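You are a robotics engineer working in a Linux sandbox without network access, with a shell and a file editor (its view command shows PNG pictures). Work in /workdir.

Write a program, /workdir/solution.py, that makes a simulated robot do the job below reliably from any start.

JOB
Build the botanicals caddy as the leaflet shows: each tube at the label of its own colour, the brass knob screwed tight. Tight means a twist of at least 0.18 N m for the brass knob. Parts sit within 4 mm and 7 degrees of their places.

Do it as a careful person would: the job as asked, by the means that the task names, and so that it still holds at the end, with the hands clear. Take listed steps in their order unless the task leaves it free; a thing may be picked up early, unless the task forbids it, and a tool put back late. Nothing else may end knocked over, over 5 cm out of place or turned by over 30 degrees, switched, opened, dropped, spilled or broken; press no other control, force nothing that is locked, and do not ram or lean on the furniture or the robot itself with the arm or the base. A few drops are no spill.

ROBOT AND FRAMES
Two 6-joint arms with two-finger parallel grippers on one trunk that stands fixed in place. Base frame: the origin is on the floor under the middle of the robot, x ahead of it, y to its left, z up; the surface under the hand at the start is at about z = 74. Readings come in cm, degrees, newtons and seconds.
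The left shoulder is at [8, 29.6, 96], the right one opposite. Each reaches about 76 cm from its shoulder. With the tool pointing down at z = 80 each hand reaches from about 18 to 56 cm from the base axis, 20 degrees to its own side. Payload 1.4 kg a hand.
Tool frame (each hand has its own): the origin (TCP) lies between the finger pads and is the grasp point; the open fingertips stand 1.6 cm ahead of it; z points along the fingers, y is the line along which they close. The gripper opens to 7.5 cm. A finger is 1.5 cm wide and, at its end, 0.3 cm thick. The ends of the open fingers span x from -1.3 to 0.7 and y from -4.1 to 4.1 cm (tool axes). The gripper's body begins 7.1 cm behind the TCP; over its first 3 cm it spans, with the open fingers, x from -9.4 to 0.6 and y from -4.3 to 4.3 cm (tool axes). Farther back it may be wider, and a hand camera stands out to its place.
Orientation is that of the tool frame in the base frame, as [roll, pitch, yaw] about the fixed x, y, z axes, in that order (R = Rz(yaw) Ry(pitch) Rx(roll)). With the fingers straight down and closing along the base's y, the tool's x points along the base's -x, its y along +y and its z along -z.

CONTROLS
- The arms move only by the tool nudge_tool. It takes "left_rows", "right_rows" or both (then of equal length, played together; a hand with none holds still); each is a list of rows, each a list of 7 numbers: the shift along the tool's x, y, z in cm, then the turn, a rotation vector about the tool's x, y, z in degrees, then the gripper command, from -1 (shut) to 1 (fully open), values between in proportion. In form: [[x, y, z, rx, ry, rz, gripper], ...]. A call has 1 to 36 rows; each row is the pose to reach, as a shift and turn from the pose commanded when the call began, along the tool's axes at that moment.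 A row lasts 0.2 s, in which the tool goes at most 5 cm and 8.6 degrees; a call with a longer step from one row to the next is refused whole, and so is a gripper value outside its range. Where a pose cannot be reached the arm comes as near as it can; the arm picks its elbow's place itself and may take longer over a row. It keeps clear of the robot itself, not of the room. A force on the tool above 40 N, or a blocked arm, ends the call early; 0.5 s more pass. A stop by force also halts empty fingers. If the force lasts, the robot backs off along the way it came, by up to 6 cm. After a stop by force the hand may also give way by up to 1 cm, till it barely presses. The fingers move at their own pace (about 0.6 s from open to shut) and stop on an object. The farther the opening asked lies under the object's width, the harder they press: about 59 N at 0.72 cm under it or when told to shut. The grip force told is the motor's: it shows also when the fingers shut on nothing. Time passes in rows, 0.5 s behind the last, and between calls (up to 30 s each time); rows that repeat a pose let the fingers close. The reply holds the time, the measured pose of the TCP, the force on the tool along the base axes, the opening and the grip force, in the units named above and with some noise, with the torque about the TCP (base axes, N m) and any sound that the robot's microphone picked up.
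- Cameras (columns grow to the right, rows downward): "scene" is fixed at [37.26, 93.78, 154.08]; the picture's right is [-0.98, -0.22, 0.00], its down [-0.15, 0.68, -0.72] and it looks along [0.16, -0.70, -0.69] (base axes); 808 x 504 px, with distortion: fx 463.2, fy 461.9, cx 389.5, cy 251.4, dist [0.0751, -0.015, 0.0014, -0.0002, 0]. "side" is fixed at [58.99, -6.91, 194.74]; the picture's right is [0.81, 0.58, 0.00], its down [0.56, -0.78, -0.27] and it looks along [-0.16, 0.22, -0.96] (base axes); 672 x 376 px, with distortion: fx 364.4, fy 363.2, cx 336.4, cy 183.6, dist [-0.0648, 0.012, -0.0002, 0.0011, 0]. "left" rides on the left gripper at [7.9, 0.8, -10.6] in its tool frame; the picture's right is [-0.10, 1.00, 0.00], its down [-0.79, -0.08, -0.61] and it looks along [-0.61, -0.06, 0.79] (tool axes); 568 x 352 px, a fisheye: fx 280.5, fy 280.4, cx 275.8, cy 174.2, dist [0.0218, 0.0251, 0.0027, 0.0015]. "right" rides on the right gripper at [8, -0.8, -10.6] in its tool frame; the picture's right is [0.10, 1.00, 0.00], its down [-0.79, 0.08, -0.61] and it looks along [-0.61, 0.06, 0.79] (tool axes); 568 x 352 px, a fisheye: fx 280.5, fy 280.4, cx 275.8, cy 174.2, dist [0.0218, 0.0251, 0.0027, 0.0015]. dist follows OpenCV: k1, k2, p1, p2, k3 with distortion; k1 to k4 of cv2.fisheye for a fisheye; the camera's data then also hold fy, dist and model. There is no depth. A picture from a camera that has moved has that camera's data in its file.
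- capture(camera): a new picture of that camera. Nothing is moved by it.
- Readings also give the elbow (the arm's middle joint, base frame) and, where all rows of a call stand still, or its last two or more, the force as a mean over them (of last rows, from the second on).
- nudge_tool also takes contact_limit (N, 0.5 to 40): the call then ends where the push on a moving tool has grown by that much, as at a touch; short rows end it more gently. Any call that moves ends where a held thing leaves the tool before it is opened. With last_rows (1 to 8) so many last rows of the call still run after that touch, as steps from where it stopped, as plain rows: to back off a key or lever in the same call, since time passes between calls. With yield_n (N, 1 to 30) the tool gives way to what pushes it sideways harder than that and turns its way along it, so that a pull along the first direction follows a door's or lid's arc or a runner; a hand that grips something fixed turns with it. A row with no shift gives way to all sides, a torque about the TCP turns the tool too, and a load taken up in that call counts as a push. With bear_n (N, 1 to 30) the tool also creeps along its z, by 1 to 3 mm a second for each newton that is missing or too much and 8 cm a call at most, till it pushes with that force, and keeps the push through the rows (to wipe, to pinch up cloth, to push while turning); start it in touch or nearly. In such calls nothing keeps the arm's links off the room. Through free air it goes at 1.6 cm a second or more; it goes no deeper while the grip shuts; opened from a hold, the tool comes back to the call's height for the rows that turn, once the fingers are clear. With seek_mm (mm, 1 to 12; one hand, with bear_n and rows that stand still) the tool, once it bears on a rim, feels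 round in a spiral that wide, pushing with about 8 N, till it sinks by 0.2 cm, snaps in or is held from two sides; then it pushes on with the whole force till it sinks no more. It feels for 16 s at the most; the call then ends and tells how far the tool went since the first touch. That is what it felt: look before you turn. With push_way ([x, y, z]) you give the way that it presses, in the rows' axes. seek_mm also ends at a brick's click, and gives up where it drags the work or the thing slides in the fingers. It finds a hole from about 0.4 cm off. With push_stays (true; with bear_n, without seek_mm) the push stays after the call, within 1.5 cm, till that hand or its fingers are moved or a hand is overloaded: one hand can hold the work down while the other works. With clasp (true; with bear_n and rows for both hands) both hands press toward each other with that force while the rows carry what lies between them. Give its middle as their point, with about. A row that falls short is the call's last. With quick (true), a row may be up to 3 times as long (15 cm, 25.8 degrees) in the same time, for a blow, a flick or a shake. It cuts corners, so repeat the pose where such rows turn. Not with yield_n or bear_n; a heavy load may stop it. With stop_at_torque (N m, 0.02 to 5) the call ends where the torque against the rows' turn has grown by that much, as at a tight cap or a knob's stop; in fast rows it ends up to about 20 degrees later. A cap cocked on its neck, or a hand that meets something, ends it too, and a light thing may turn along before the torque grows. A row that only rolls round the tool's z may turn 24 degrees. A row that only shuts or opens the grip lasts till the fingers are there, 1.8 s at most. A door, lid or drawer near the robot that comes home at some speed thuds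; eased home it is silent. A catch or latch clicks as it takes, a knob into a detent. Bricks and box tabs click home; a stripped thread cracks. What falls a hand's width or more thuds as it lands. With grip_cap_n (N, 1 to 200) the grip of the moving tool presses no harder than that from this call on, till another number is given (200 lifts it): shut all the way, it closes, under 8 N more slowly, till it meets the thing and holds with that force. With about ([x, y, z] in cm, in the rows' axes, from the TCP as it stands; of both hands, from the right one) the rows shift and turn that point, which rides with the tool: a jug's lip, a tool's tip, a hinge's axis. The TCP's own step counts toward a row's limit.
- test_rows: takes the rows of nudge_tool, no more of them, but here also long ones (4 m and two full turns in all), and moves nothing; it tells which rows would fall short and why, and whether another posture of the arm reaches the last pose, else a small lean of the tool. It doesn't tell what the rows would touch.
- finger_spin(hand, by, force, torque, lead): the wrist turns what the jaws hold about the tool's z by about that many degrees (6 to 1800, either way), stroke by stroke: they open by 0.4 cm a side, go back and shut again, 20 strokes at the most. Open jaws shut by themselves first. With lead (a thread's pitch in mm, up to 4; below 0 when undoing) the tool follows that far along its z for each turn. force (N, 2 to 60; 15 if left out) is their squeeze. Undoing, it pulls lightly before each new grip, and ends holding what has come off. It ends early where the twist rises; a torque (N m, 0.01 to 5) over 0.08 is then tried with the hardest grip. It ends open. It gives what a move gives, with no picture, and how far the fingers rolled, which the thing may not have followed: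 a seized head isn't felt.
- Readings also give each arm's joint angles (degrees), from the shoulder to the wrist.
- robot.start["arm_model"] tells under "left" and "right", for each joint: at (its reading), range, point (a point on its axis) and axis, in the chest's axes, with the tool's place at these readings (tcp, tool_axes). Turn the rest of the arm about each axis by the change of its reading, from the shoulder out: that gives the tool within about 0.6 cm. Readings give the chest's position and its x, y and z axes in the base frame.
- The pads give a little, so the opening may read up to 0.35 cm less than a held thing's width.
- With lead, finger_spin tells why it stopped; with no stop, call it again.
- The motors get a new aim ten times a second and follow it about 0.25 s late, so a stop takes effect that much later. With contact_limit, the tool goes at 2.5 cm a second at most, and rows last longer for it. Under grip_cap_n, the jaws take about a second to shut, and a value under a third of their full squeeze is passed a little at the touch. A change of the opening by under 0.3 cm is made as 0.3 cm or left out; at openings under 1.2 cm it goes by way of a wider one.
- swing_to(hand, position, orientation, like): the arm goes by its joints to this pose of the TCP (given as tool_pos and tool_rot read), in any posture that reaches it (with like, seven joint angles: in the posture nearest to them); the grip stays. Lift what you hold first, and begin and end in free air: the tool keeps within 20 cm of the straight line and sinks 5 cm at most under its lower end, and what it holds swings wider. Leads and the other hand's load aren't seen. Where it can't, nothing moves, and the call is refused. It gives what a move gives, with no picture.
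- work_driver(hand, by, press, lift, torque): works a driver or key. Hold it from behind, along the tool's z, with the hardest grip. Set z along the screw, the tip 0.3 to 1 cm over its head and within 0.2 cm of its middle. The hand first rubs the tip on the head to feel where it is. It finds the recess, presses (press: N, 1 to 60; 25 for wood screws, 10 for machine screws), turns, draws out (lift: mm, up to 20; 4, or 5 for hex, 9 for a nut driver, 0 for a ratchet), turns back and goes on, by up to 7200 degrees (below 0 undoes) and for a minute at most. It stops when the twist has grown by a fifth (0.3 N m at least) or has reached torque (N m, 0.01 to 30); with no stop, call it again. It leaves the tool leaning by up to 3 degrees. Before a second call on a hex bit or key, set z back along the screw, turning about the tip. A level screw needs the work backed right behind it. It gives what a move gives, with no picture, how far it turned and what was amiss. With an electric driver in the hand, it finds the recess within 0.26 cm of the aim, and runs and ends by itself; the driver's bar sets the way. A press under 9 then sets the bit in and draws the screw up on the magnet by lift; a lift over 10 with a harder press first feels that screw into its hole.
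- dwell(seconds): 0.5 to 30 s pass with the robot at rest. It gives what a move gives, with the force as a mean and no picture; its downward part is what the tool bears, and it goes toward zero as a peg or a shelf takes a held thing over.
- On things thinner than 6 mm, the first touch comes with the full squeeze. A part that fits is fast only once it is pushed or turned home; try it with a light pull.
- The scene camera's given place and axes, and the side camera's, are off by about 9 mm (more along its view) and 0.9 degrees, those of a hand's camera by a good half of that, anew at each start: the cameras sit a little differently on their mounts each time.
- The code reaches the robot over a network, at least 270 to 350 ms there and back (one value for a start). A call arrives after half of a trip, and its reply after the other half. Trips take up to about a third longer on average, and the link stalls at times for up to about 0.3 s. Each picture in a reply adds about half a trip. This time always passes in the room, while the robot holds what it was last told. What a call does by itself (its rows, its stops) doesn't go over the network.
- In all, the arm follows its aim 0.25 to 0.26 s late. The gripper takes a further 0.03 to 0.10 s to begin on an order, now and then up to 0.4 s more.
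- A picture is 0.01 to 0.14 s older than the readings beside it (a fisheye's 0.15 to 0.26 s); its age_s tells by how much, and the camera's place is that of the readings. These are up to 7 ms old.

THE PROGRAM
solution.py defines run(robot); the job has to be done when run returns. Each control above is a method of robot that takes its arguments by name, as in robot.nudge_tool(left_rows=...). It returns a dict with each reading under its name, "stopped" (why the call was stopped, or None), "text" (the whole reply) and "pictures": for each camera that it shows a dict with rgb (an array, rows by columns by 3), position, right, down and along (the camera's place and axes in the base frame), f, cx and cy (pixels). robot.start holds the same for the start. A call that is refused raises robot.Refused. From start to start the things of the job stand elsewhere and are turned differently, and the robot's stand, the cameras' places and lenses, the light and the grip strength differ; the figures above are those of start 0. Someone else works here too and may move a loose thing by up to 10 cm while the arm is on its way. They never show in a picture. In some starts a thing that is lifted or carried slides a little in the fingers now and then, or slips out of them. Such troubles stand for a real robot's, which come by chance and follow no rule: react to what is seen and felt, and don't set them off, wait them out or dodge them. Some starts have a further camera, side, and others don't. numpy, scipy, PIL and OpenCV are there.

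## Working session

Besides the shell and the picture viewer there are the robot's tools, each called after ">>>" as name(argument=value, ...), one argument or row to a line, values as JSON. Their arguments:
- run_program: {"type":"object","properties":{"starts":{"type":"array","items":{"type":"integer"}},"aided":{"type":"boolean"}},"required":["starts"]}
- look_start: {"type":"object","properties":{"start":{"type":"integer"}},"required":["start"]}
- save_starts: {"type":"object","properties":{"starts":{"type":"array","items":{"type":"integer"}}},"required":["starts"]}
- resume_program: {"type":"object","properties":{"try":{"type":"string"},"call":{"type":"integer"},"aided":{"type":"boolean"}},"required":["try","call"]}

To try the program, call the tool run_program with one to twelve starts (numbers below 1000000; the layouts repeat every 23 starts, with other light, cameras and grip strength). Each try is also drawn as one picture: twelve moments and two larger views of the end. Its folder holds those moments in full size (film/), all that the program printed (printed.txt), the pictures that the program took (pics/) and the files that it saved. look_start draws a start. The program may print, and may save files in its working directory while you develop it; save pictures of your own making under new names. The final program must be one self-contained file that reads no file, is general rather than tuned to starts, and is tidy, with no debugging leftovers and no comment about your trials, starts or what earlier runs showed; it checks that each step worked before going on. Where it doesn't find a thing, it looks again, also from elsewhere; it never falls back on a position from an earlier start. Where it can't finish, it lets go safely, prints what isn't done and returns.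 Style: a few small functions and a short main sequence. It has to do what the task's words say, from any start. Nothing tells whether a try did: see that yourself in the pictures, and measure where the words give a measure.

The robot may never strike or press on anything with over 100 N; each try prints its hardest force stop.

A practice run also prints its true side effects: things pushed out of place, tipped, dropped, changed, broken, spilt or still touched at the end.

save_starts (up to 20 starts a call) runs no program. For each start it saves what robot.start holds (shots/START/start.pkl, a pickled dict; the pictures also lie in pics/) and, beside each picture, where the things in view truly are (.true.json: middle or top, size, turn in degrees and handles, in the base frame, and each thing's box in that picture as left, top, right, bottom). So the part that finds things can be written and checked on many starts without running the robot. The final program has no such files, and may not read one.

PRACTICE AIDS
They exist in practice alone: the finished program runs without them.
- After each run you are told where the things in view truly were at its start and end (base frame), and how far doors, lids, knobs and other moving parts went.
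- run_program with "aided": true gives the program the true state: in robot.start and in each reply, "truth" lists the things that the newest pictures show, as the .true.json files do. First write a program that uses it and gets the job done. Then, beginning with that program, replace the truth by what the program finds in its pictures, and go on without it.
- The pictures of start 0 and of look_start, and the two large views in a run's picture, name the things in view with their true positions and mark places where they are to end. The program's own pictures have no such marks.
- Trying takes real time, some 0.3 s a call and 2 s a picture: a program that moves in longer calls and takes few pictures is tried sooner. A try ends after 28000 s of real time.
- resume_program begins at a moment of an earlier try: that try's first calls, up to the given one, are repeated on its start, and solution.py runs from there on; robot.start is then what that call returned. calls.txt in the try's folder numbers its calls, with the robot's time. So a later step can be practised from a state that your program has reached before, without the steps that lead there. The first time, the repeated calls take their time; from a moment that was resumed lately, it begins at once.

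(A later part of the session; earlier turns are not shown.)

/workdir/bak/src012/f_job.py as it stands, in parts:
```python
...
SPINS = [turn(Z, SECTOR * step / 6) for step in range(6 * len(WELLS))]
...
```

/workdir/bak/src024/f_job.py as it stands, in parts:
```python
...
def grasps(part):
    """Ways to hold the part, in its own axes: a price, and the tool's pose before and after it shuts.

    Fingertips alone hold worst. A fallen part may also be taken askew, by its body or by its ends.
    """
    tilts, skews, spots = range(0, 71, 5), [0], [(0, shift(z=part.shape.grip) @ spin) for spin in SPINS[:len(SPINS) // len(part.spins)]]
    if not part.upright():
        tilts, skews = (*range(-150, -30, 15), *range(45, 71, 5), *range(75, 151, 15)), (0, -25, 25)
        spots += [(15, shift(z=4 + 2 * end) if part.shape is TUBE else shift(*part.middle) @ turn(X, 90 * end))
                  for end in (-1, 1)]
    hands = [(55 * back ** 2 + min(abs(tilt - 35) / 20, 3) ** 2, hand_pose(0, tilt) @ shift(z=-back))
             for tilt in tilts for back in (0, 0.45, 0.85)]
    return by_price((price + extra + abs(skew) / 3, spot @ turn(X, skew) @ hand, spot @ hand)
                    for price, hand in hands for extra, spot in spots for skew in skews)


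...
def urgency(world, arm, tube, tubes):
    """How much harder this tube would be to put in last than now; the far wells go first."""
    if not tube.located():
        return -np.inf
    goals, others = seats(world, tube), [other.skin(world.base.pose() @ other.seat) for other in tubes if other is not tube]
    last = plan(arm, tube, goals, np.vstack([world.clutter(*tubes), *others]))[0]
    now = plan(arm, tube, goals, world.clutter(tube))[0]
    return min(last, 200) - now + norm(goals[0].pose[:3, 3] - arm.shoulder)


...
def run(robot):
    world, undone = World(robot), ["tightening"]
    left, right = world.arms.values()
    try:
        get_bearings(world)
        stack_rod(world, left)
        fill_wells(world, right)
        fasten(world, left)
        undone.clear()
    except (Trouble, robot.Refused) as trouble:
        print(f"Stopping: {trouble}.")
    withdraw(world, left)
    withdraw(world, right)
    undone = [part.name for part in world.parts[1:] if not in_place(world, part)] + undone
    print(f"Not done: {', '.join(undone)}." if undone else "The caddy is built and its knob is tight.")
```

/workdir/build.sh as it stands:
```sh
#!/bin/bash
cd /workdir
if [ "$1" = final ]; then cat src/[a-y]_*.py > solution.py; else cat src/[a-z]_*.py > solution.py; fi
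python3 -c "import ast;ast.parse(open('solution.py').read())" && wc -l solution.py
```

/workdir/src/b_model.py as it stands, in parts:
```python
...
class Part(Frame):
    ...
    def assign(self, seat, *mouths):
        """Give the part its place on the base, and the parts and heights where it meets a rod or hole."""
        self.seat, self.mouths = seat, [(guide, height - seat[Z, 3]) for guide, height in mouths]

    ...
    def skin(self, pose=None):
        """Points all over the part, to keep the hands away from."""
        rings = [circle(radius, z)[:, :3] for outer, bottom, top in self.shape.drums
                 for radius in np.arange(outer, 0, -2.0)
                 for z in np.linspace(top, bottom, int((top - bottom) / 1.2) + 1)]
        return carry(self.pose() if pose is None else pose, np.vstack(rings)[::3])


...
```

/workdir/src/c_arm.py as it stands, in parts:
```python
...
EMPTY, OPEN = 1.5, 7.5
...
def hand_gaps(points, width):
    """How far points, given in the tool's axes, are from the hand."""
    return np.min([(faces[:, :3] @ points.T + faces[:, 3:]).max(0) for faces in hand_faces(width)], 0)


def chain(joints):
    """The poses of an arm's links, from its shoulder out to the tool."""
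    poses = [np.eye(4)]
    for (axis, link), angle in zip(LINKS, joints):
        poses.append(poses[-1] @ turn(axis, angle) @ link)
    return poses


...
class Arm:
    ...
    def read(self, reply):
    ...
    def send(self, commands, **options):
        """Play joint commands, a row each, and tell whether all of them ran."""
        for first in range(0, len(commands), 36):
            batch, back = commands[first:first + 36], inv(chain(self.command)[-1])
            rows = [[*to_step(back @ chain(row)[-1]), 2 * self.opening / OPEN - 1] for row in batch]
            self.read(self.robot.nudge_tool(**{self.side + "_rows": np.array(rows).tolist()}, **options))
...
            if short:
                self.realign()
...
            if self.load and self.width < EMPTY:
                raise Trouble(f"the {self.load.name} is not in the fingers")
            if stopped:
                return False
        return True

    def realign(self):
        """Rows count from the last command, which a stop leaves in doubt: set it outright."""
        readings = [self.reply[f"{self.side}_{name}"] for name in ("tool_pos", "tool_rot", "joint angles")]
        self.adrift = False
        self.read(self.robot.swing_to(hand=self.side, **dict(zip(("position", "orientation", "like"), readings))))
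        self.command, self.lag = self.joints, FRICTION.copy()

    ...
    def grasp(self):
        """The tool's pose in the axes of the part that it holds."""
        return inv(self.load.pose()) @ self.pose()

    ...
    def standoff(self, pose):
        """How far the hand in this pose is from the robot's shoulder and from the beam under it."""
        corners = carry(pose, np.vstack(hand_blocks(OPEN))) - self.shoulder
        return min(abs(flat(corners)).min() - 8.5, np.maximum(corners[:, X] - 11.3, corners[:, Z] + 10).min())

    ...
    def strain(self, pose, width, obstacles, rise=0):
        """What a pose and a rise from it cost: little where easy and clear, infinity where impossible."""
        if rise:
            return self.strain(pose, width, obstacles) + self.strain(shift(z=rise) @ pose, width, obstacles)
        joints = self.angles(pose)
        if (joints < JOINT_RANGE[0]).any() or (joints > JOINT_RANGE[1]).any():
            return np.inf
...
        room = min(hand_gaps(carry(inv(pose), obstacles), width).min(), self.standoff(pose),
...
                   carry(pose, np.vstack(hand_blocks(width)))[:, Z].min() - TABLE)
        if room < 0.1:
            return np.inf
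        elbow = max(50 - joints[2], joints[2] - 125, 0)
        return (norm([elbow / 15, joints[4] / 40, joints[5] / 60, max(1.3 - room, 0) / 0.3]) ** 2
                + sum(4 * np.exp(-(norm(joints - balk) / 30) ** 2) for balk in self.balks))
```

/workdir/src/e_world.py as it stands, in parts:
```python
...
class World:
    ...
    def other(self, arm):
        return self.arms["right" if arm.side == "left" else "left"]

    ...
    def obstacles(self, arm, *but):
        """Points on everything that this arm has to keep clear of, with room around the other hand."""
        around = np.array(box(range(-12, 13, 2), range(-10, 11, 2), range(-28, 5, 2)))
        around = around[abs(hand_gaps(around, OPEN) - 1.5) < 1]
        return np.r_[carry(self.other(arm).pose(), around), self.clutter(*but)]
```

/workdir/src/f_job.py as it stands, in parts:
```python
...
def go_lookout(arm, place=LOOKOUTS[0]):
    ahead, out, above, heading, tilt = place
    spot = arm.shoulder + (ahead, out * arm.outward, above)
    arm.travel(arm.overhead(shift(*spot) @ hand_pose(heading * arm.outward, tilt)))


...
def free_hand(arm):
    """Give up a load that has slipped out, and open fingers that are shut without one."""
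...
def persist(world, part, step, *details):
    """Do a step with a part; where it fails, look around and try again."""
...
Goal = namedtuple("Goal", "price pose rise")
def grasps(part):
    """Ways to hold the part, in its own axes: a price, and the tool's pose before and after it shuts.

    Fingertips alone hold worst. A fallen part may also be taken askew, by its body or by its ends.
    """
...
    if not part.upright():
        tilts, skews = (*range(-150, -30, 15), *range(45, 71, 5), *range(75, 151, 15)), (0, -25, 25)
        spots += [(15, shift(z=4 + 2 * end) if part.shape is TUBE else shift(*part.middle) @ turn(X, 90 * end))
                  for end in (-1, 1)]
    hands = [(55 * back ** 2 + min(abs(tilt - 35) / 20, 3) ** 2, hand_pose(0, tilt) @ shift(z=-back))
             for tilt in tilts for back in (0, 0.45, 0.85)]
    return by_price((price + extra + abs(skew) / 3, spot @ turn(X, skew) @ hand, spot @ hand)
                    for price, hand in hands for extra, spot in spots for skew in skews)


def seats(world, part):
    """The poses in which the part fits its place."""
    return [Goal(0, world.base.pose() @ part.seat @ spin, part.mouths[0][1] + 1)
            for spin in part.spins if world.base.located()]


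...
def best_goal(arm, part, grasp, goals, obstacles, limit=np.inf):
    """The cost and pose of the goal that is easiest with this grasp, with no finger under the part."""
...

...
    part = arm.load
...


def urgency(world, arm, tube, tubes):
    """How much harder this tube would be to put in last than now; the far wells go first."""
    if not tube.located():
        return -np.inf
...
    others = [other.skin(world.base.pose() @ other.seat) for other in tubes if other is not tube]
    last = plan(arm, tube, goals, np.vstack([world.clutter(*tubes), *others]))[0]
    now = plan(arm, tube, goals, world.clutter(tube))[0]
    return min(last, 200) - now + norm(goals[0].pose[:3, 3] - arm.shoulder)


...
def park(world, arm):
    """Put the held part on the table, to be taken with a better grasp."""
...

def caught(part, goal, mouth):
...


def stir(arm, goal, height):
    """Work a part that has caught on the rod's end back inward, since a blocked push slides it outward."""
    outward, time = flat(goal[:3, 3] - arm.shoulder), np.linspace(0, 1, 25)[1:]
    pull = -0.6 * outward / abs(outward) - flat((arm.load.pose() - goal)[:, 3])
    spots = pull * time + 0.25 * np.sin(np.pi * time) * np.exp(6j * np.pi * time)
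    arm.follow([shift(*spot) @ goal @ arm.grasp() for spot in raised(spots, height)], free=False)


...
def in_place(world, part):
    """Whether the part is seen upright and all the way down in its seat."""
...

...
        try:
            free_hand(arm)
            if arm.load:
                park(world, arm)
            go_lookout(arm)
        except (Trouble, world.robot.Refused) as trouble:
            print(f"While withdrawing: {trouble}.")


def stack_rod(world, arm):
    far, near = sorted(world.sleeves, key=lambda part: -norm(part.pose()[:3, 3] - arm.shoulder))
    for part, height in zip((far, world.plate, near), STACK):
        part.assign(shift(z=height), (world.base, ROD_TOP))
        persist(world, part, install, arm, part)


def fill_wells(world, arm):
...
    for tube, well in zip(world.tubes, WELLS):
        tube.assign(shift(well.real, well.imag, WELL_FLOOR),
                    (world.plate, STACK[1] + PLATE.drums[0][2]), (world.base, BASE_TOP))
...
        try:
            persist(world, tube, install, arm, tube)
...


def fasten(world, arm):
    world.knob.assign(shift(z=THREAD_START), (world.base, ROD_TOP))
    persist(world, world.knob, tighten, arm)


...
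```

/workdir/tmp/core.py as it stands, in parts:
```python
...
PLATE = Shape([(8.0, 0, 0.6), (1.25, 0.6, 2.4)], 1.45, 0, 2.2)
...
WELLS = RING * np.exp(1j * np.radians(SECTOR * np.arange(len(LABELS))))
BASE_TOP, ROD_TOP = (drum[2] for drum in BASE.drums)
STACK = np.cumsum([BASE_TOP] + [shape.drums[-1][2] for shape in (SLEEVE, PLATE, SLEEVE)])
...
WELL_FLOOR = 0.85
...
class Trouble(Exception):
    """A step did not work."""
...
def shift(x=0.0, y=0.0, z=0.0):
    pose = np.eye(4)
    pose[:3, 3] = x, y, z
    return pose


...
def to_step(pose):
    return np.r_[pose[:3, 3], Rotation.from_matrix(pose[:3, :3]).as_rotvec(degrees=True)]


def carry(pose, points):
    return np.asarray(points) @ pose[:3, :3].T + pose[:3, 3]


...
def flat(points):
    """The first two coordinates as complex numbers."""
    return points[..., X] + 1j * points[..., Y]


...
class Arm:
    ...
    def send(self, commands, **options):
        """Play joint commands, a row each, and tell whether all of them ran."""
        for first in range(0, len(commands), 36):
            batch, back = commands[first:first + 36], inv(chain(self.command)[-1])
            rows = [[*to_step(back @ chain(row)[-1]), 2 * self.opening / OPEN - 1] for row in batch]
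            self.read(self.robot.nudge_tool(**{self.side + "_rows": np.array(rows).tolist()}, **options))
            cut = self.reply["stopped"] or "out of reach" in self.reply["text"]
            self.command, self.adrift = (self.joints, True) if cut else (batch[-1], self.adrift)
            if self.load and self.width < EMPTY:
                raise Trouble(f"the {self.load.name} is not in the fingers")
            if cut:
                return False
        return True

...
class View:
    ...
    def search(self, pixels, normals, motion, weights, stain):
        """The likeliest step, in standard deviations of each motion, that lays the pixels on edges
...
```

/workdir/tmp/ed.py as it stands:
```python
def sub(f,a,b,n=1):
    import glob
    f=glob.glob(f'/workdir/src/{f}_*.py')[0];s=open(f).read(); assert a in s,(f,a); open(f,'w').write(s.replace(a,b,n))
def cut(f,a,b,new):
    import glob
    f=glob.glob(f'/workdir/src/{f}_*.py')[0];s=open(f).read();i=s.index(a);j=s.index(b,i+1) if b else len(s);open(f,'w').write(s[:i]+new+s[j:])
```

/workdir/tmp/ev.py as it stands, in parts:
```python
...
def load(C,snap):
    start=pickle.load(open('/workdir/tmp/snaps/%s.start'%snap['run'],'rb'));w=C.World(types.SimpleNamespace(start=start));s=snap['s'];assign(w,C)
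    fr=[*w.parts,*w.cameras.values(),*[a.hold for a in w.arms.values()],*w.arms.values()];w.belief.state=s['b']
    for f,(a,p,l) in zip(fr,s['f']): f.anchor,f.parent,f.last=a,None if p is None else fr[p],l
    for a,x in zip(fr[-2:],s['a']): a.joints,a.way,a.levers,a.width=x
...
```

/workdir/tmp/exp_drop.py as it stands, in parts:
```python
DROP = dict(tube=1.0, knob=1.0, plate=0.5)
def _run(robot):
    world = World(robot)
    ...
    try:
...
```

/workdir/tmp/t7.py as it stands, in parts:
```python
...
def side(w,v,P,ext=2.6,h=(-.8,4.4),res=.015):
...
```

```bash
cd /workdir/tmp; cat > e11.py <<'E'
from ed import *
if 'put_off' not in open('/workdir/src/f_job.py').read():
    cut('c','            cut = self.reply["stopped"]','    def realign','''            stopped, short = self.reply["stopped"], "out of reach" in self.reply["text"]
            self.command, self.adrift = (self.joints, True) if stopped else (batch[-1], self.adrift)
            if short:
                self.realign()
                raise Trouble(f"the {self.side} arm fell short")
            if self.load and self.width < EMPTY:
                raise Trouble(f"the {self.load.name} is not in the fingers")
            if stopped:
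                return False
        return True

''')
    sub('c','''        room = min(hand_gaps(carry(inv(pose), obstacles), width).min(), self.standoff(pose),
''','''        wrist_motor = self.shoulder + carry(chain(joints)[4], (-4.5, 0, 0))
        room = min(hand_gaps(carry(inv(pose), obstacles), width).min(), self.standoff(pose),
                   norm(obstacles - wrist_motor, axis=1).min() - 5.8,
''')
    cut('f','def destination','def urgency','''def destination(world, arm, kind):
    """The pose of this kind that is easiest for the held part and turns it little, or None."""
    part = arm.load
    goals = [Goal(price + norm(to_step(inv(part.pose()) @ pose)[3:]) / 90, pose, rise)
             for price, pose, rise in kind(world, part)]
    return best_goal(arm, part, arm.grasp(), goals, world.obstacles(arm, part))[1]


''')
    cut('f','def caught','def stir','''def caught(part, goal, mouth):
    """Whether the part has stayed above this mouth or gone past its side."""
    off = (part.pose() - goal)[:, 3]
    return off[Z] > mouth - 0.45 or abs(flat(off)) > 1.3


''')
    cut('f','def fill_wells','def fasten','''def fill_wells(world, arm):
    """Put each tube in at its label; one that fails or is upset gets another turn after the others."""
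    for tube, well in zip(world.tubes, WELLS):
        tube.assign(shift(well.real, well.imag, WELL_FLOOR),
                    (world.plate, STACK[1] + PLATE.drums[0][2]), (world.base, BASE_TOP))
    turns = dict.fromkeys(world.tubes, 0)
    while tubes := [tube for tube in world.tubes if not in_place(world, tube)]:
        tube = max(tubes, key=lambda tube: (-turns[tube], urgency(world, arm, tube, tubes)))
        turns[tube] += 1
        if turns[tube] > 2:
            raise Trouble(f"the {tube.name} doesn't get into its well")
        try:
            persist(world, tube, install, arm, tube)
        except Trouble:
            withdraw(world)


''')
    cut('f','def withdraw','def run','')
    sub('f','def stack_rod','''def withdraw(world):
    """Put down what the hands still hold, and take them away."""
    for arm in sorted(world.arms.values(), key=lambda arm: bool(arm.load)) * 2:
        try:
            free_hand(arm)
            if arm.load:
                park(world, arm)
            go_lookout(arm)
        except (Trouble, world.robot.Refused) as trouble:
            print(f"While withdrawing: {trouble}.")


def stack_rod''')
    sub('f','''    withdraw(world, left)
    withdraw(world, right)
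''','''    withdraw(world)
''')
    sub('f','''    tilts, skews, spots = range(0, 71, 5), [0], [(0, shift(z=part.shape.grip) @ spin) for spin in SPINS[:len(SPINS) // len(part.spins)]]
''','''    tilts, skews = range(0, 71, 5), [0]
    spots = [(0, shift(z=part.shape.grip) @ spin) for spin in SPINS[:len(SPINS) // len(part.spins)]]
''')
    sub('f','''    goals, others = seats(world, tube), [other.skin(world.base.pose() @ other.seat) for other in tubes if other is not tube]
''','''    goals = seats(world, tube)
    others = [other.skin(world.base.pose() @ other.seat) for other in tubes if other is not tube]
''')
E
python3 e11.py; sed -i 's/withdraw(world, left); withdraw(world, right)/withdraw(world)/' exp_drop.py; cd ..; ./build.sh final; cat tmp/t4.py
```

```text
1388 solution.py
from off import *
from multiprocessing import Pool
def tele(self,goal): self.joints=self.angles(goal)
Arm.travel=tele
def setup(n):
    r=Still(n);w=World(r);T=truth(n)+truth((n+23) if n+23<40 else n)
    for p in w.parts: p.put(true_pose(p,T))
    w.sleeves[1].name='upper sleeve';w.sleeves[1].put(true_pose(w.sleeves[1],T))
    core.survey=lambda *a:None;take_stock(w);return w
def one(n):
    w=setup(n);t0=time.time()
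    L,R=w.arms.values();s=['%2d'%n]
    def inst(w,arm,p):
        go_watch(w,w.other(arm))
        c,g=plan(arm,p,seats(w,p),w.obstacles(arm,p))
        s.append(' %s:NONE'%p.name[:2] if g is None else ' %s:%.0f/%.0f'%(p.name[:2],c,np.degrees(np.arctan2(-g[2,0],-g[2,2]))))
        p.put(p.seat,parent=w.base)
    def tight(w,a):
        inst(w,a,w.knob);go_lookout(R);t,h=widest_swing(w,a);s.append(' sw %d/%d'%(t,np.ptp(h)))
    core.install=inst;core.tighten=tight;core.persist=lambda w,p,f,*a:f(w,*a)
    try: stack_rod(w,L);fill_wells(w,R);fasten(w,L)
    except Trouble as e: s.append(' '+str(e))
    return ''.join(s)+' %.0fs'%(time.time()-t0)
if __name__=='__main__':
  with Pool(2) as P:
    for s in P.imap(one,[int(a) for a in sys.argv[1:]] or range(23)): print(s,flush=True)
```

```bash
cd /workdir/tmp; python3 - <<'E'
from ed import *
cut('f','def withdraw','def stack_rod','''def withdraw(world):
    """Take the hands away, putting down what they still hold."""
    for _ in range(3):
        try:
            for arm in sorted(world.arms.values(), key=lambda arm: bool(arm.load)):
                free_hand(arm)
                if arm.load:
                    park(world, arm)
                go_lookout(arm)
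            return
        except (Trouble, world.robot.Refused) as trouble:
            print(f"While withdrawing: {trouble}.")


''')
E
cd ..; ./build.sh final; cd tmp; OMP_NUM_THREADS=1 python3 t4.py 2>&1 | tail -25; cd ..; ./build.sh
```

```text
1390 solution.py
 0 up:1/50 gu:5/40 sl:0/35 pi:8/55 gr:3/55 or:4/55 bl:0/40 pu:0/40 ye:0/35 re:0/35 kn:0/35 sw 20/110 8s
 1 up:1/50 gu:5/25 sl:1/20 gr:1/40 pi:5/35 pu:0/40 or:0/35 ye:0/35 bl:0/30 re:0/35 kn:0/35 sw 20/110 7s
 2 up:1/50 gu:5/40 sl:0/35 gr:1/40 pi:2/35 pu:1/35 or:0/35 ye:0/30 bl:0/30 re:0/35 kn:1/50 sw 45/110 8s
 3 up:1/50 gu:5/40 sl:0/45 bl:10/60 re:9/50 ye:2/45 or:1/45 pu:0/40 pi:0/35 gr:0/35 kn:0/45 sw 60/110 11s
 4 up:1/50 gu:5/25 sl:1/30 gr:0/40 pi:1/35 pu:1/35 or:0/35 ye:0/35 bl:0/35 re:0/35 kn:0/35 sw 30/110 6s
 5 up:4/45 gu:4/25 sl:0/25 gr:2/40 pi:6/35 pu:1/40 or:0/35 ye:0/35 bl:0/30 re:0/35 kn:0/40 sw 20/110 8s
 6 up:2/50 gu:5/40 sl:0/30 pi:3/40 gr:4/40 or:0/40 pu:1/40 ye:0/35 bl:0/35 re:0/35 kn:0/35 sw 20/110 9s
 7 up:1/50 gu:5/25 sl:0/35 gr:6/45 pi:8/45 pu:1/45 or:0/40 ye:0/35 bl:0/35 re:0/35 kn:0/35 sw 30/110 8s
 8 up:1/50 gu:5/40 sl:0/30 or:1/40 bl:2/35 pi:1/40 re:0/35 gr:0/35 ye:0/35 pu:0/35 kn:0/35 sw 20/110 7s
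 9 up:1/50 gu:5/40 sl:0/35 re:9/55 bl:6/50 ye:6/50 or:0/45 pu:0/45 pi:0/35 gr:0/35 kn:0/35 sw 40/110 9s
10 up:1/55 gu:8/50 sl:9/55 or:11/60 pi:17/65 bl:6/50 re:0/45 gr:5/50 pu:0/40 ye:0/35 kn:4/55 sw 65/80 15s
11 up:57/60 gu:5/15 sl:0/35 or:7/50 pi:1/35 bl:1/35 gr:0/35 re:2/60 pu:4/70 ye:0/35 kn:0/35 sw 20/110 8s
12 up:1/50 gu:5/15 sl:7/25 gr:1/40 pi:1/35 pu:0/35 or:0/35 ye:0/35 bl:0/35 re:0/35 kn:0/35 sw 20/110 7s
13 up:1/50 gu:5/25 sl:0/35 gr:5/45 pi:7/60 pu:1/45 or:0/40 ye:0/35 bl:0/35 re:0/35 kn:0/35 sw 30/110 7s
14 up:1/55 gu:6/50 sl:5/50 or:8/45 pi:10/55 bl:2/40 gr:1/40 re:0/35 pu:0/35 ye:0/35 kn:9/55 sw 60/90 10s
15 up:1/50 gu:4/25 sl:5/15 gr:1/40 pi:1/35 pu:0/35 or:0/35 ye:0/35 bl:0/35 re:0/35 kn:0/35 sw 20/110 7s
16 up:4/55 gu:5/25 sl:0/35 ye:0/35 pu:6/45 gr:0/35 re:0/45 bl:0/35 pi:0/35 or:0/45 kn:4/55 sw 25/110 7s
17 up:2/55 gu:10/50 sl:6/55 or:9/55 pi:11/60 bl:2/50 gr:1/45 re:0/40 pu:0/40 ye:0/35 kn:5/55 sw 65/80 12s
18 up:1/50 gu:5/50 sl:5/40 bl:7/45 re:7/50 ye:1/40 or:0/40 pu:0/35 pi:0/35 gr:0/35 kn:0/45 sw 55/110 9s
19 up:1/50 gu:5/25 sl:0/35 gr:6/45 pi:11/45 pu:1/45 or:0/40 ye:1/35 bl:0/30 re:0/35 kn:0/35 sw 30/110 9s
20 up:1/50 gu:5/50 sl:1/25 gr:7/45 pi:11/40 pu:3/45 or:0/40 ye:1/35 bl:0/30 re:0/35 kn:0/35 sw 25/110 10s
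21 sl:7/45 gu:5/15 up:1/20 ye:1/40 pu:1/35 re:0/35 gr:0/35 bl:0/35 pi:0/30 or:0/40 kn:0/45 sw 20/110 7s
22 up:1/50 gu:5/50 sl:8/40 gr:1/40 pu:1/40 pi:2/35 ye:0/30 or:0/35 re:0/35 bl:0/30 kn:3/40 sw 55/110 8s
1501 solution.py
```

>>> run_program(
  starts=[150,240,241,244,245,246,247,251,252],
  aided=true,
)

```text
start 150: the program ran to its end; ended at 1178 s after 554 calls; force stops 0; side effects: none; picture: runs/026_start150/film.png
truly, at the start (base frame, cm): marble caddy base middle [45.4, 4.3, 81.1], turned -92.0 degrees; walnut sleeve middle [48.7, 43.4, 76.1], turned -132.0 degrees; walnut sleeve middle [23.9, 18.5, 76.1], turned -66.0 degrees; bamboo guide plate middle [46.2, 28.3, 75.2], turned -85.0 degrees; blue-capped pea flower tube middle [37.5, -22.0, 79.8], turned -107.0 degrees; red-capped hibiscus tube middle [56.2, -20.5, 79.8], turned -110.0 degrees; yellow-capped chamomile tube middle [36.7, -16.4, 79.8], turned -89.0 degrees; purple-capped lavender tube middle [56.6, -14.9, 79.8], turned -92.0 degrees; green-capped mint tube middle [35.9, -10.9, 79.8], turned -71.0 degrees; pink-capped rose tube middle [38.2, -27.5, 79.8], turned -62.0 degrees; orange-capped calendula tube middle [55.8, -26.1, 79.8], turned -65.0 degrees; brass knob middle [52.7, 48.9, 75.8], turned -149.0 degrees; bamboo tube holder middle [37.1, -19.2, 75.3], turned -82.0 degrees; bamboo tube holder middle [56.2, -20.5, 75.3], turned -94.0 degrees
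truly, at the end (base frame, cm): marble caddy base middle [45.4, 4.2, 81.1], turned -92.0 degrees; walnut sleeve middle [45.5, 4.2, 78.1], turned 174.0 degrees; walnut sleeve middle [45.4, 4.3, 84.7], turned 11.0 degrees; bamboo guide plate middle [45.4, 4.2, 81.4], turned -92.0 degrees; blue-capped pea flower tube middle [39.8, 4.4, 80.1], turned -75.0 degrees; red-capped hibiscus tube middle [41.7, -0.1, 80.1], turned -95.0 degrees; yellow-capped chamomile tube middle [46.6, -1.4, 80.1], turned -73.0 degrees; purple-capped lavender tube middle [50.6, 1.6, 80.1], turned -43.0 degrees; green-capped mint tube middle [50.8, 6.7, 80.1], turned -56.0 degrees; pink-capped rose tube middle [47.0, 9.8, 80.1], turned -4.0 degrees; orange-capped calendula tube middle [42.0, 8.9, 80.1], turned -24.0 degrees; brass knob middle [45.5, 4.2, 88.6], turned 140.0 degrees; bamboo tube holder middle [37.0, -19.2, 75.3], turned -82.0 degrees; bamboo tube holder middle [56.0, -20.5, 75.3], turned -94.0 degrees
The caddy is built and its knob is tight.

start 240: the program ran to its end; ended at 1279 s after 633 calls; force stops 0; side effects: none; picture: runs/026_start240/film.png
truly, at the start (base frame, cm): marble caddy base middle [63.0, -3.4, 81.1], turned -179.0 degrees; walnut sleeve middle [33.0, 34.0, 76.1], turned -118.0 degrees; walnut sleeve middle [52.1, 41.4, 76.1], turned 126.0 degrees; bamboo guide plate middle [51.5, 21.8, 75.2], turned -103.0 degrees; blue-capped pea flower tube middle [36.6, -22.4, 79.8], turned -96.0 degrees; red-capped hibiscus tube middle [59.6, -24.1, 79.8], turned -139.0 degrees; yellow-capped chamomile tube middle [34.8, -17.1, 79.8], turned -78.0 degrees; purple-capped lavender tube middle [62.7, -19.4, 79.8], turned -121.0 degrees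; green-capped mint tube middle [33.0, -11.8, 79.8], turned -60.0 degrees; pink-capped rose tube middle [38.4, -27.7, 79.8], turned -51.0 degrees; orange-capped calendula tube middle [56.5, -28.7, 79.8], turned -94.0 degrees; brass knob middle [68.2, 20.8, 75.8], turned -75.0 degrees; bamboo tube holder middle [35.7, -19.7, 75.3], turned -71.0 degrees; bamboo tube holder middle [59.6, -24.1, 75.3], turned -123.0 degrees
truly, at the end (base frame, cm): marble caddy base middle [63.0, -3.4, 81.1], turned -179.0 degrees; walnut sleeve middle [63.1, -3.5, 84.7], turned 154.0 degrees; walnut sleeve middle [63.0, -3.5, 78.1], turned 82.0 degrees; bamboo guide plate middle [63.0, -3.4, 81.4], turned -127.0 degrees; blue-capped pea flower tube middle [62.9, 2.4, 80.1], turned -124.0 degrees; red-capped hibiscus tube middle [58.5, 0.1, 80.1], turned -117.0 degrees; yellow-capped chamomile tube middle [57.4, -4.9, 80.1], turned -72.0 degrees; purple-capped lavender tube middle [60.6, -8.8, 80.1], turned -117.0 degrees; green-capped mint tube middle [65.7, -8.7, 80.1], turned -72.0 degrees; pink-capped rose tube middle [68.7, -4.6, 80.1], turned -54.0 degrees; orange-capped calendula tube middle [67.6, 0.2, 80.1], turned -71.0 degrees; brass knob middle [63.0, -3.5, 88.6], turned -106.0 degrees; bamboo tube holder middle [35.6, -19.8, 75.3], turned -71.0 degrees; bamboo tube holder middle [59.2, -24.1, 75.3], turned -124.0 degrees
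The caddy is built and its knob is tight.

start 241: the program ran to its end; ended at 1215 s after 567 calls; force stops 0; side effects: none; picture: runs/026_start241/film.png
truly, at the start (base frame, cm): marble caddy base middle [45.3, 5.0, 81.1], turned -163.0 degrees; walnut sleeve middle [77.9, 30.5, 76.1], turned 54.0 degrees; walnut sleeve middle [60.9, 15.9, 76.1], turned -116.0 degrees; bamboo guide plate middle [56.4, 27.8, 75.2], turned 84.0 degrees; blue-capped pea flower tube middle [51.3, -23.4, 79.8], turned -85.0 degrees; red-capped hibiscus tube middle [71.3, -9.0, 79.8], turned -124.0 degrees; yellow-capped chamomile tube middle [48.5, -18.5, 79.8], turned -67.0 degrees; purple-capped lavender tube middle [73.1, -3.7, 79.8], turned -106.0 degrees; green-capped mint tube middle [45.7, -13.7, 79.8], turned -49.0 degrees; pink-capped rose tube middle [54.1, -28.2, 79.8], turned -40.0 degrees; orange-capped calendula tube middle [69.6, -14.3, 79.8], turned -79.0 degrees; brass knob middle [59.7, 41.9, 75.8], turned 36.0 degrees; bamboo tube holder middle [49.9, -21.0, 75.3], turned -60.0 degrees; bamboo tube holder middle [71.3, -9.0, 75.3], turned -108.0 degrees
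truly, at the end (base frame, cm): marble caddy base middle [45.3, 4.9, 81.1], turned -163.0 degrees; walnut sleeve middle [45.3, 4.9, 78.1], turned 41.0 degrees; walnut sleeve middle [45.3, 5.0, 84.7], turned -131.0 degrees; bamboo guide plate middle [45.3, 4.9, 81.4], turned 42.0 degrees; blue-capped pea flower tube middle [43.7, 10.5, 80.1], turned -79.0 degrees; red-capped hibiscus tube middle [39.9, 7.1, 80.1], turned -95.0 degrees; yellow-capped chamomile tube middle [40.3, 2.1, 80.1], turned -36.0 degrees; purple-capped lavender tube middle [44.5, -0.9, 80.1], turned -81.0 degrees; green-capped mint tube middle [49.2, 0.6, 80.1], turned -50.0 degrees; pink-capped rose tube middle [51.1, 5.3, 80.1], turned -37.0 degrees; orange-capped calendula tube middle [48.6, 9.6, 80.1], turned -49.0 degrees; brass knob middle [45.3, 4.9, 88.6], turned -20.0 degrees; bamboo tube holder middle [49.7, -21.0, 75.3], turned -60.0 degrees
The caddy is built and its knob is tight.

start 244: the program ran to its end; ended at 1231 s after 624 calls; force stops 0; side effects: none; picture: runs/026_start244/film.png
truly, at the start (base frame, cm): marble caddy base middle [59.3, -6.2, 81.1], turned -175.0 degrees; walnut sleeve middle [69.4, 30.4, 76.1], turned -64.0 degrees; walnut sleeve middle [39.3, 27.4, 76.1], turned 72.0 degrees; bamboo guide plate middle [52.6, 18.2, 75.2], turned 80.0 degrees; blue-capped pea flower tube middle [38.6, -30.4, 79.8], turned -126.0 degrees; red-capped hibiscus tube middle [48.8, -32.4, 79.8], turned -105.0 degrees; yellow-capped chamomile tube middle [39.7, -24.9, 79.8], turned -108.0 degrees; purple-capped lavender tube middle [48.8, -26.8, 79.8], turned -87.0 degrees; green-capped mint tube middle [40.8, -19.4, 79.8], turned -90.0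 degrees; pink-capped rose tube middle [37.5, -35.9, 79.8], turned -81.0 degrees; orange-capped calendula tube middle [48.9, -38.0, 79.8], turned -60.0 degrees; brass knob middle [74.0, 13.4, 75.8], turned -91.0 degrees; bamboo tube holder middle [39.1, -27.7, 75.3], turned -101.0 degrees; bamboo tube holder middle [48.8, -32.4, 75.3], turned -89.0 degrees
truly, at the end (base frame, cm): marble caddy base middle [59.3, -6.2, 81.1], turned -175.0 degrees; walnut sleeve middle [59.3, -6.3, 78.1], turned -102.0 degrees; walnut sleeve middle [59.3, -6.2, 84.7], turned 11.0 degrees; bamboo guide plate middle [59.3, -6.3, 81.4], turned 30.0 degrees; blue-capped pea flower tube middle [58.9, -0.6, 80.1], turned -101.0 degrees; red-capped hibiscus tube middle [54.4, -3.1, 80.1], turned -79.0 degrees; yellow-capped chamomile tube middle [53.8, -7.9, 80.1], turned -100.0 degrees; purple-capped lavender tube middle [57.3, -11.6, 80.1], turned -79.0 degrees; green-capped mint tube middle [62.2, -11.3, 80.1], turned -107.0 degrees; pink-capped rose tube middle [65.1, -7.1, 80.1], turned -46.0 degrees; orange-capped calendula tube middle [63.6, -2.2, 80.1], turned -26.0 degrees; brass knob middle [59.3, -6.3, 88.6], turned -124.0 degrees; bamboo tube holder middle [39.1, -27.7, 75.3], turned -101.0 degrees; bamboo tube holder middle [48.8, -32.4, 75.3], turned -89.0 degrees
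The caddy is built and its knob is tight.

start 245: the program ran to its end; ended at 1162 s after 565 calls; force stops 0; side effects: none; picture: runs/026_start245/film.png
truly, at the start (base frame, cm): marble caddy base middle [47.1, 4.0, 81.1], turned -89.0 degrees; walnut sleeve middle [25.6, 23.6, 76.1], turned -130.0 degrees; walnut sleeve middle [48.3, 50.0, 76.1], turned 83.0 degrees; bamboo guide plate middle [52.5, 29.7, 75.2], turned 108.0 degrees; blue-capped pea flower tube middle [39.9, -24.8, 79.8], turned -114.0 degrees; red-capped hibiscus tube middle [58.2, -22.3, 79.8], turned -89.0 degrees; yellow-capped chamomile tube middle [39.7, -19.2, 79.8], turned -96.0 degrees; purple-capped lavender tube middle [56.6, -16.9, 79.8], turned -71.0 degrees; green-capped mint tube middle [39.6, -13.6, 79.8], turned -78.0 degrees; pink-capped rose tube middle [40.0, -30.4, 79.8], turned -69.0 degrees; orange-capped calendula tube middle [59.8, -27.7, 79.8], turned -44.0 degrees; brass knob middle [56.4, 43.5, 75.8], turned 151.0 degrees; bamboo tube holder middle [39.8, -22.0, 75.3], turned -89.0 degrees
truly, at the end (base frame, cm): marble caddy base middle [47.1, 4.0, 81.1], turned -89.0 degrees; walnut sleeve middle [47.2, 4.0, 84.7], turned -88.0 degrees; bamboo guide plate middle [47.1, 4.0, 81.4], turned 64.0 degrees; blue-capped pea flower tube middle [41.3, 4.0, 80.1], turned -87.0 degrees; red-capped hibiscus tube middle [43.6, -0.5, 80.1], turned -72.0 degrees; yellow-capped chamomile tube middle [48.5, -1.6, 80.1], turned -78.0 degrees; purple-capped lavender tube middle [52.5, 1.6, 80.1], turned -28.0 degrees; green-capped mint tube middle [52.3, 6.7, 80.1], turned -61.0 degrees; pink-capped rose tube middle [48.4, 9.7, 80.1], turned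 -8.0 degrees; orange-capped calendula tube middle [43.5, 8.4, 80.1], turned -13.0 degrees; brass knob middle [47.1, 4.0, 88.6], turned 92.0 degrees; bamboo tube holder middle [39.7, -22.0, 75.3], turned -89.0 degrees; bamboo tube holder middle [58.1, -22.3, 75.3], turned -74.0 degrees
The caddy is built and its knob is tight.

start 246: the program ran to its end; ended at 1289 s after 615 calls; force stops 0; side effects: none; picture: runs/026_start246/film.png
truly, at the start (base frame, cm): marble caddy base middle [46.9, -1.2, 81.1], turned -4.0 degrees; walnut sleeve middle [73.3, 13.7, 76.1], turned -104.0 degrees; walnut sleeve middle [58.6, 35.0, 76.1], turned -108.0 degrees; bamboo guide plate middle [49.9, 21.7, 75.2], turned -177.0 degrees; blue-capped pea flower tube middle [46.6, -27.7, 79.8], turned -91.0 degrees; red-capped hibiscus tube middle [68.3, -22.2, 79.8], turned -102.0 degrees; yellow-capped chamomile tube middle [44.3, -22.6, 79.8], turned -73.0 degrees; purple-capped lavender tube middle [67.9, -16.6, 79.8], turned -84.0 degrees; green-capped mint tube middle [42.0, -17.5, 79.8], turned -55.0 degrees; pink-capped rose tube middle [48.9, -32.8, 79.8], turned -46.0 degrees; orange-capped calendula tube middle [68.6, -27.8, 79.8], turned -57.0 degrees; brass knob middle [73.8, 24.4, 75.8], turned -63.0 degrees; bamboo tube holder middle [45.5, -25.1, 75.3], turned -66.0 degrees; bamboo lid middle [-6.0, -70.7, 74.9], turned -180.0 degrees
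truly, at the end (base frame, cm): marble caddy base middle [46.9, -1.2, 81.1], turned -4.0 degrees; walnut sleeve middle [46.9, -1.1, 84.7], turned -145.0 degrees; bamboo guide plate middle [47.0, -1.1, 81.4], turned 99.0 degrees; blue-capped pea flower tube middle [46.6, -6.9, 80.1], turned -73.0 degrees; red-capped hibiscus tube middle [51.3, -5.0, 80.1], turned -76.0 degrees; yellow-capped chamomile tube middle [52.7, -0.2, 80.1], turned -65.0 degrees; purple-capped lavender tube middle [49.9, 3.9, 80.1], turned -41.0 degrees; green-capped mint tube middle [44.8, 4.3, 80.1], turned -37.0 degrees; pink-capped rose tube middle [41.4, 0.5, 80.1], turned -11.0 degrees; orange-capped calendula tube middle [42.3, -4.4, 80.1], turned -22.0 degrees; brass knob middle [46.9, -1.2, 88.6], turned -107.0 degrees; bamboo tube holder middle [45.4, -25.2, 75.3], turned -66.0 degrees
Looking again: the guide plate is not in the fingers.
Looking again: the left arm fell short.
The caddy is built and its knob is tight.

start 247: the program ran to its end; ended at 1283 s after 603 calls; force stops 0; side effects: none; picture: runs/026_start247/film.png
truly, at the start (base frame, cm): marble caddy base middle [62.0, -6.1, 81.1], turned -179.0 degrees; walnut sleeve middle [53.1, 30.5, 76.1], turned 71.0 degrees; walnut sleeve middle [39.6, 24.3, 76.1], turned 114.0 degrees; bamboo guide plate middle [55.0, 17.2, 75.2], turned -82.0 degrees; blue-capped pea flower tube middle [40.4, -21.6, 79.8], turned -127.0 degrees; red-capped hibiscus tube middle [55.6, -29.3, 79.8], turned -127.0 degrees; yellow-capped chamomile tube middle [41.6, -16.1, 79.8], turned -109.0 degrees; purple-capped lavender tube middle [57.6, -24.0, 79.8], turned -109.0 degrees; green-capped mint tube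 middle [42.8, -10.7, 79.8], turned -91.0 degrees; pink-capped rose tube middle [39.3, -27.1, 79.8], turned -82.0 degrees; orange-capped calendula tube middle [53.6, -34.5, 79.8], turned -82.0 degrees; brass knob middle [72.8, 24.9, 75.8], turned 124.0 degrees; bamboo tube holder middle [41.0, -18.9, 75.3], turned -102.0 degrees; bamboo tube holder middle [55.6, -29.3, 75.3], turned -111.0 degrees
truly, at the end (base frame, cm): marble caddy base middle [62.1, -6.1, 81.1], turned -179.0 degrees; walnut sleeve middle [62.0, -6.1, 78.1], turned 39.0 degrees; walnut sleeve middle [62.0, -6.1, 84.7], turned 49.0 degrees; bamboo guide plate middle [62.0, -6.1, 81.4], turned -128.0 degrees; blue-capped pea flower tube middle [62.0, -0.3, 80.1], turned -104.0 degrees; red-capped hibiscus tube middle [57.5, -2.5, 80.1], turned -105.0 degrees; yellow-capped chamomile tube middle [56.5, -7.4, 80.1], turned -112.0 degrees; purple-capped lavender tube middle [59.7, -11.4, 80.1], turned -105.0 degrees; green-capped mint tube middle [64.7, -11.2, 80.1], turned -120.0 degrees; pink-capped rose tube middle [67.8, -7.3, 80.1], turned -9.0 degrees; orange-capped calendula tube middle [66.6, -2.4, 80.1], turned -34.0 degrees; brass knob middle [62.1, -6.1, 88.6], turned 80.0 degrees; bamboo tube holder middle [40.9, -18.9, 75.3], turned -102.0 degrees; bamboo tube holder middle [55.4, -29.3, 75.3], turned -111.0 degrees
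The caddy is built and its knob is tight.

start 251: the program ran to its end; ended at 1196 s after 581 calls; force stops 0; side effects: none; picture: runs/026_start251/film.png
truly, at the start (base frame, cm): marble caddy base middle [45.8, 4.5, 81.1], turned 7.0 degrees; walnut sleeve middle [31.3, 23.2, 76.1], turned -1.0 degrees; walnut sleeve middle [31.1, 42.3, 76.1], turned -99.0 degrees; bamboo guide plate middle [51.1, 25.8, 75.2], turned 176.0 degrees; blue-capped pea flower tube middle [38.2, -21.7, 79.8], turned -147.0 degrees; red-capped hibiscus tube middle [61.6, -19.9, 79.8], turned -83.0 degrees; yellow-capped chamomile tube middle [41.2, -16.9, 79.8], turned -129.0 degrees; purple-capped lavender tube middle [59.4, -14.7, 79.8], turned -65.0 degrees; green-capped mint tube middle [44.2, -12.2, 79.8], turned -111.0 degrees; pink-capped rose tube middle [35.3, -26.4, 79.8], turned -102.0 degrees; orange-capped calendula tube middle [63.8, -25.0, 79.8], turned -38.0 degrees; brass knob middle [68.8, 41.5, 75.8], turned -36.0 degrees; bamboo tube holder middle [39.7, -19.3, 75.3], turned -122.0 degrees
truly, at the end (base frame, cm): marble caddy base middle [45.8, 4.5, 81.1], turned 6.0 degrees; walnut sleeve middle [45.8, 4.6, 84.7], turned -9.0 degrees; walnut sleeve middle [45.9, 4.6, 78.1], turned 179.0 degrees; bamboo guide plate middle [45.9, 4.7, 81.4], turned 161.0 degrees; blue-capped pea flower tube middle [46.6, -1.1, 80.1], turned -136.0 degrees; red-capped hibiscus tube middle [50.7, 1.6, 80.1], turned -46.0 degrees; yellow-capped chamomile tube middle [51.3, 6.6, 80.1], turned -135.0 degrees; purple-capped lavender tube middle [47.8, 10.1, 80.1], turned -28.0 degrees; green-capped mint tube middle [42.7, 9.5, 80.1], turned -100.0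 degrees; pink-capped rose tube middle [40.1, 5.3, 80.1], turned -73.0 degrees; orange-capped calendula tube middle [41.6, 0.5, 80.1], turned 0.0 degrees; brass knob middle [45.8, 4.6, 88.6], turned -99.0 degrees; bamboo tube holder middle [39.6, -19.3, 75.3], turned -122.0 degrees; bamboo tube holder middle [61.4, -19.9, 75.3], turned -66.0 degrees
The caddy is built and its knob is tight.

start 252: the program ran to its end; ended at 1159 s after 567 calls; force stops 0; side effects: none; picture: runs/026_start252/film.png
truly, at the start (base frame, cm): marble caddy base middle [53.7, -5.3, 81.1], turned -87.0 degrees; walnut sleeve middle [27.2, 24.4, 76.1], turned -1.0 degrees; walnut sleeve middle [50.2, 32.4, 76.1], turned -131.0 degrees; bamboo guide plate middle [52.0, 17.2, 75.2], turned -103.0 degrees; blue-capped pea flower tube middle [35.1, -24.3, 79.8], turned -102.0 degrees; red-capped hibiscus tube middle [47.1, -33.4, 79.8], turned -94.0 degrees; yellow-capped chamomile tube middle [33.8, -18.9, 79.8], turned -84.0 degrees; purple-capped lavender tube middle [45.9, -27.9, 79.8], turned -76.0 degrees; green-capped mint tube middle [32.5, -13.4, 79.8], turned -66.0 degrees; pink-capped rose tube middle [36.4, -29.8, 79.8], turned -57.0 degrees; orange-capped calendula tube middle [48.3, -38.9, 79.8], turned -49.0 degrees; brass knob middle [37.3, 28.1, 75.8], turned 58.0 degrees; bamboo tube holder middle [34.5, -21.6, 75.3], turned -77.0 degrees; bamboo tube holder middle [47.1, -33.4, 75.3], turned -78.0 degrees
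truly, at the end (base frame, cm): marble caddy base middle [53.7, -5.3, 81.1], turned -87.0 degrees; walnut sleeve middle [53.7, -5.3, 84.7], turned 28.0 degrees; walnut sleeve middle [53.8, -5.3, 78.1], turned -152.0 degrees; bamboo guide plate middle [53.7, -5.2, 81.4], turned -138.0 degrees; blue-capped pea flower tube middle [48.0, -5.5, 80.1], turned -89.0 degrees; red-capped hibiscus tube middle [50.5, -9.9, 80.1], turned -72.0 degrees; yellow-capped chamomile tube middle [55.4, -10.8, 80.1], turned -79.0 degrees; purple-capped lavender tube middle [59.1, -7.4, 80.1], turned -29.0 degrees; green-capped mint tube middle [58.9, -2.5, 80.1], turned -62.0 degrees; pink-capped rose tube middle [54.8, 0.5, 80.1], turned -53.0 degrees; orange-capped calendula tube middle [49.9, -0.9, 80.1], turned 16.0 degrees; brass knob middle [53.7, -5.3, 88.6], turned -18.0 degrees; bamboo tube holder middle [34.4, -21.6, 75.3], turned -76.0 degrees; bamboo tube holder middle [46.9, -33.4, 75.3], turned -78.0 degrees
The caddy is built and its knob is tight.
```

```bash
cd /workdir; cp -r src bak/src026; cat > tmp/health.py <<'E'
import sys,re,glob,ast,numpy as np
for f in sorted(glob.glob(f'/workdir/runs/{sys.argv[1]}/log.txt')):
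    L=open(f).read().split('\n');F=[];tw=[];ev=[];ns=0
    for i,l in enumerate(L):
        m=re.search(r' F (\[.*?\]) (\[.*?\]) w',l)
        if m:
            a,b=map(ast.literal_eval,m.groups());w=l.split()[3];F.append((round(np.linalg.norm(a)),l.split()[0],'/'.join(w.split('/')[-3:])))
            if w.endswith('stroke'): tw.append(b[2])
            ns+=w.endswith('stroke/move')
        if '!!' in l and 'torque' not in l: ev.append(l.split()[0]+' '+L[i-1].split()[3].split('persist/')[-1]+' '+l.split('!!')[1][:150])
    F.sort(reverse=True)
    print(f.split('/')[-2],'stir',sum('/stir' in l for l in L),'strokes',ns,'tw',tw[-3:],'LOST',sum('LOST' in l for l in L),'F',' '.join('%d@%s:%s'%x for x in F[:2]),L[-2].split()[-1])
    for e in ev[:8]: print('     ',e)
E
python3 tmp/health.py '026*'
```

```text
026_start150 stir 1 strokes 22 tw [-0.07, 0.66, 0.85] LOST 0 F 9@522:persist/tighten/stroke 9@475:persist/tighten/stroke 80
026_start240 stir 1 strokes 30 tw [-0.2, 0.62, 0.57] LOST 0 F 11@583:persist/tighten/stroke 11@579:tighten/stroke/move 87
026_start241 stir 2 strokes 22 tw [-0.12, 0.77, 0.8] LOST 0 F 12@64:enter/lower/move 10@47:fetch/pick_up/move 75
026_start244 stir 1 strokes 27 tw [-0.27, 0.87, 0.6] LOST 0 F 12@601:tighten/stroke/move 12@129:set_down/enter/stir 80
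026_start245 stir 0 strokes 22 tw [-0.12, 0.78, 0.74] LOST 0 F 11@452:persist/tighten/stroke 9@546:tighten/stroke/move 78
026_start246 stir 0 strokes 23 tw [0.37, 0.63, 0.59] LOST 0 F 11@519:persist/tighten/stroke 11@433:fetch/pick_up/move 117
      90 fetch/pick_up/move  stopped in row 9 (left hand): the held thing left the tool; the commanded pose is now the measured one ['stopped in row 9 (left hand): the held thing
      590 tighten/stroke/grip  None ["left hand out of reach, approached as far as the arm can: row 1 (row 1: the arm can't take that pose from this posture; short by 0.0 cm and 3.
026_start247 stir 2 strokes 27 tw [-0.24, 0.51, 0.74] LOST 0 F 15@596:persist/tighten/stroke 14@540:persist/tighten/stroke 83
026_start251 stir 1 strokes 22 tw [-0.07, 0.68, 1.01] LOST 0 F 11@425:enter/lower/move 10@493:persist/tighten/stroke 83
026_start252 stir 0 strokes 23 tw [-0.27, 0.87, 0.79] LOST 0 F 12@431:persist/tighten/stroke 11@538:persist/tighten/stroke 80
```

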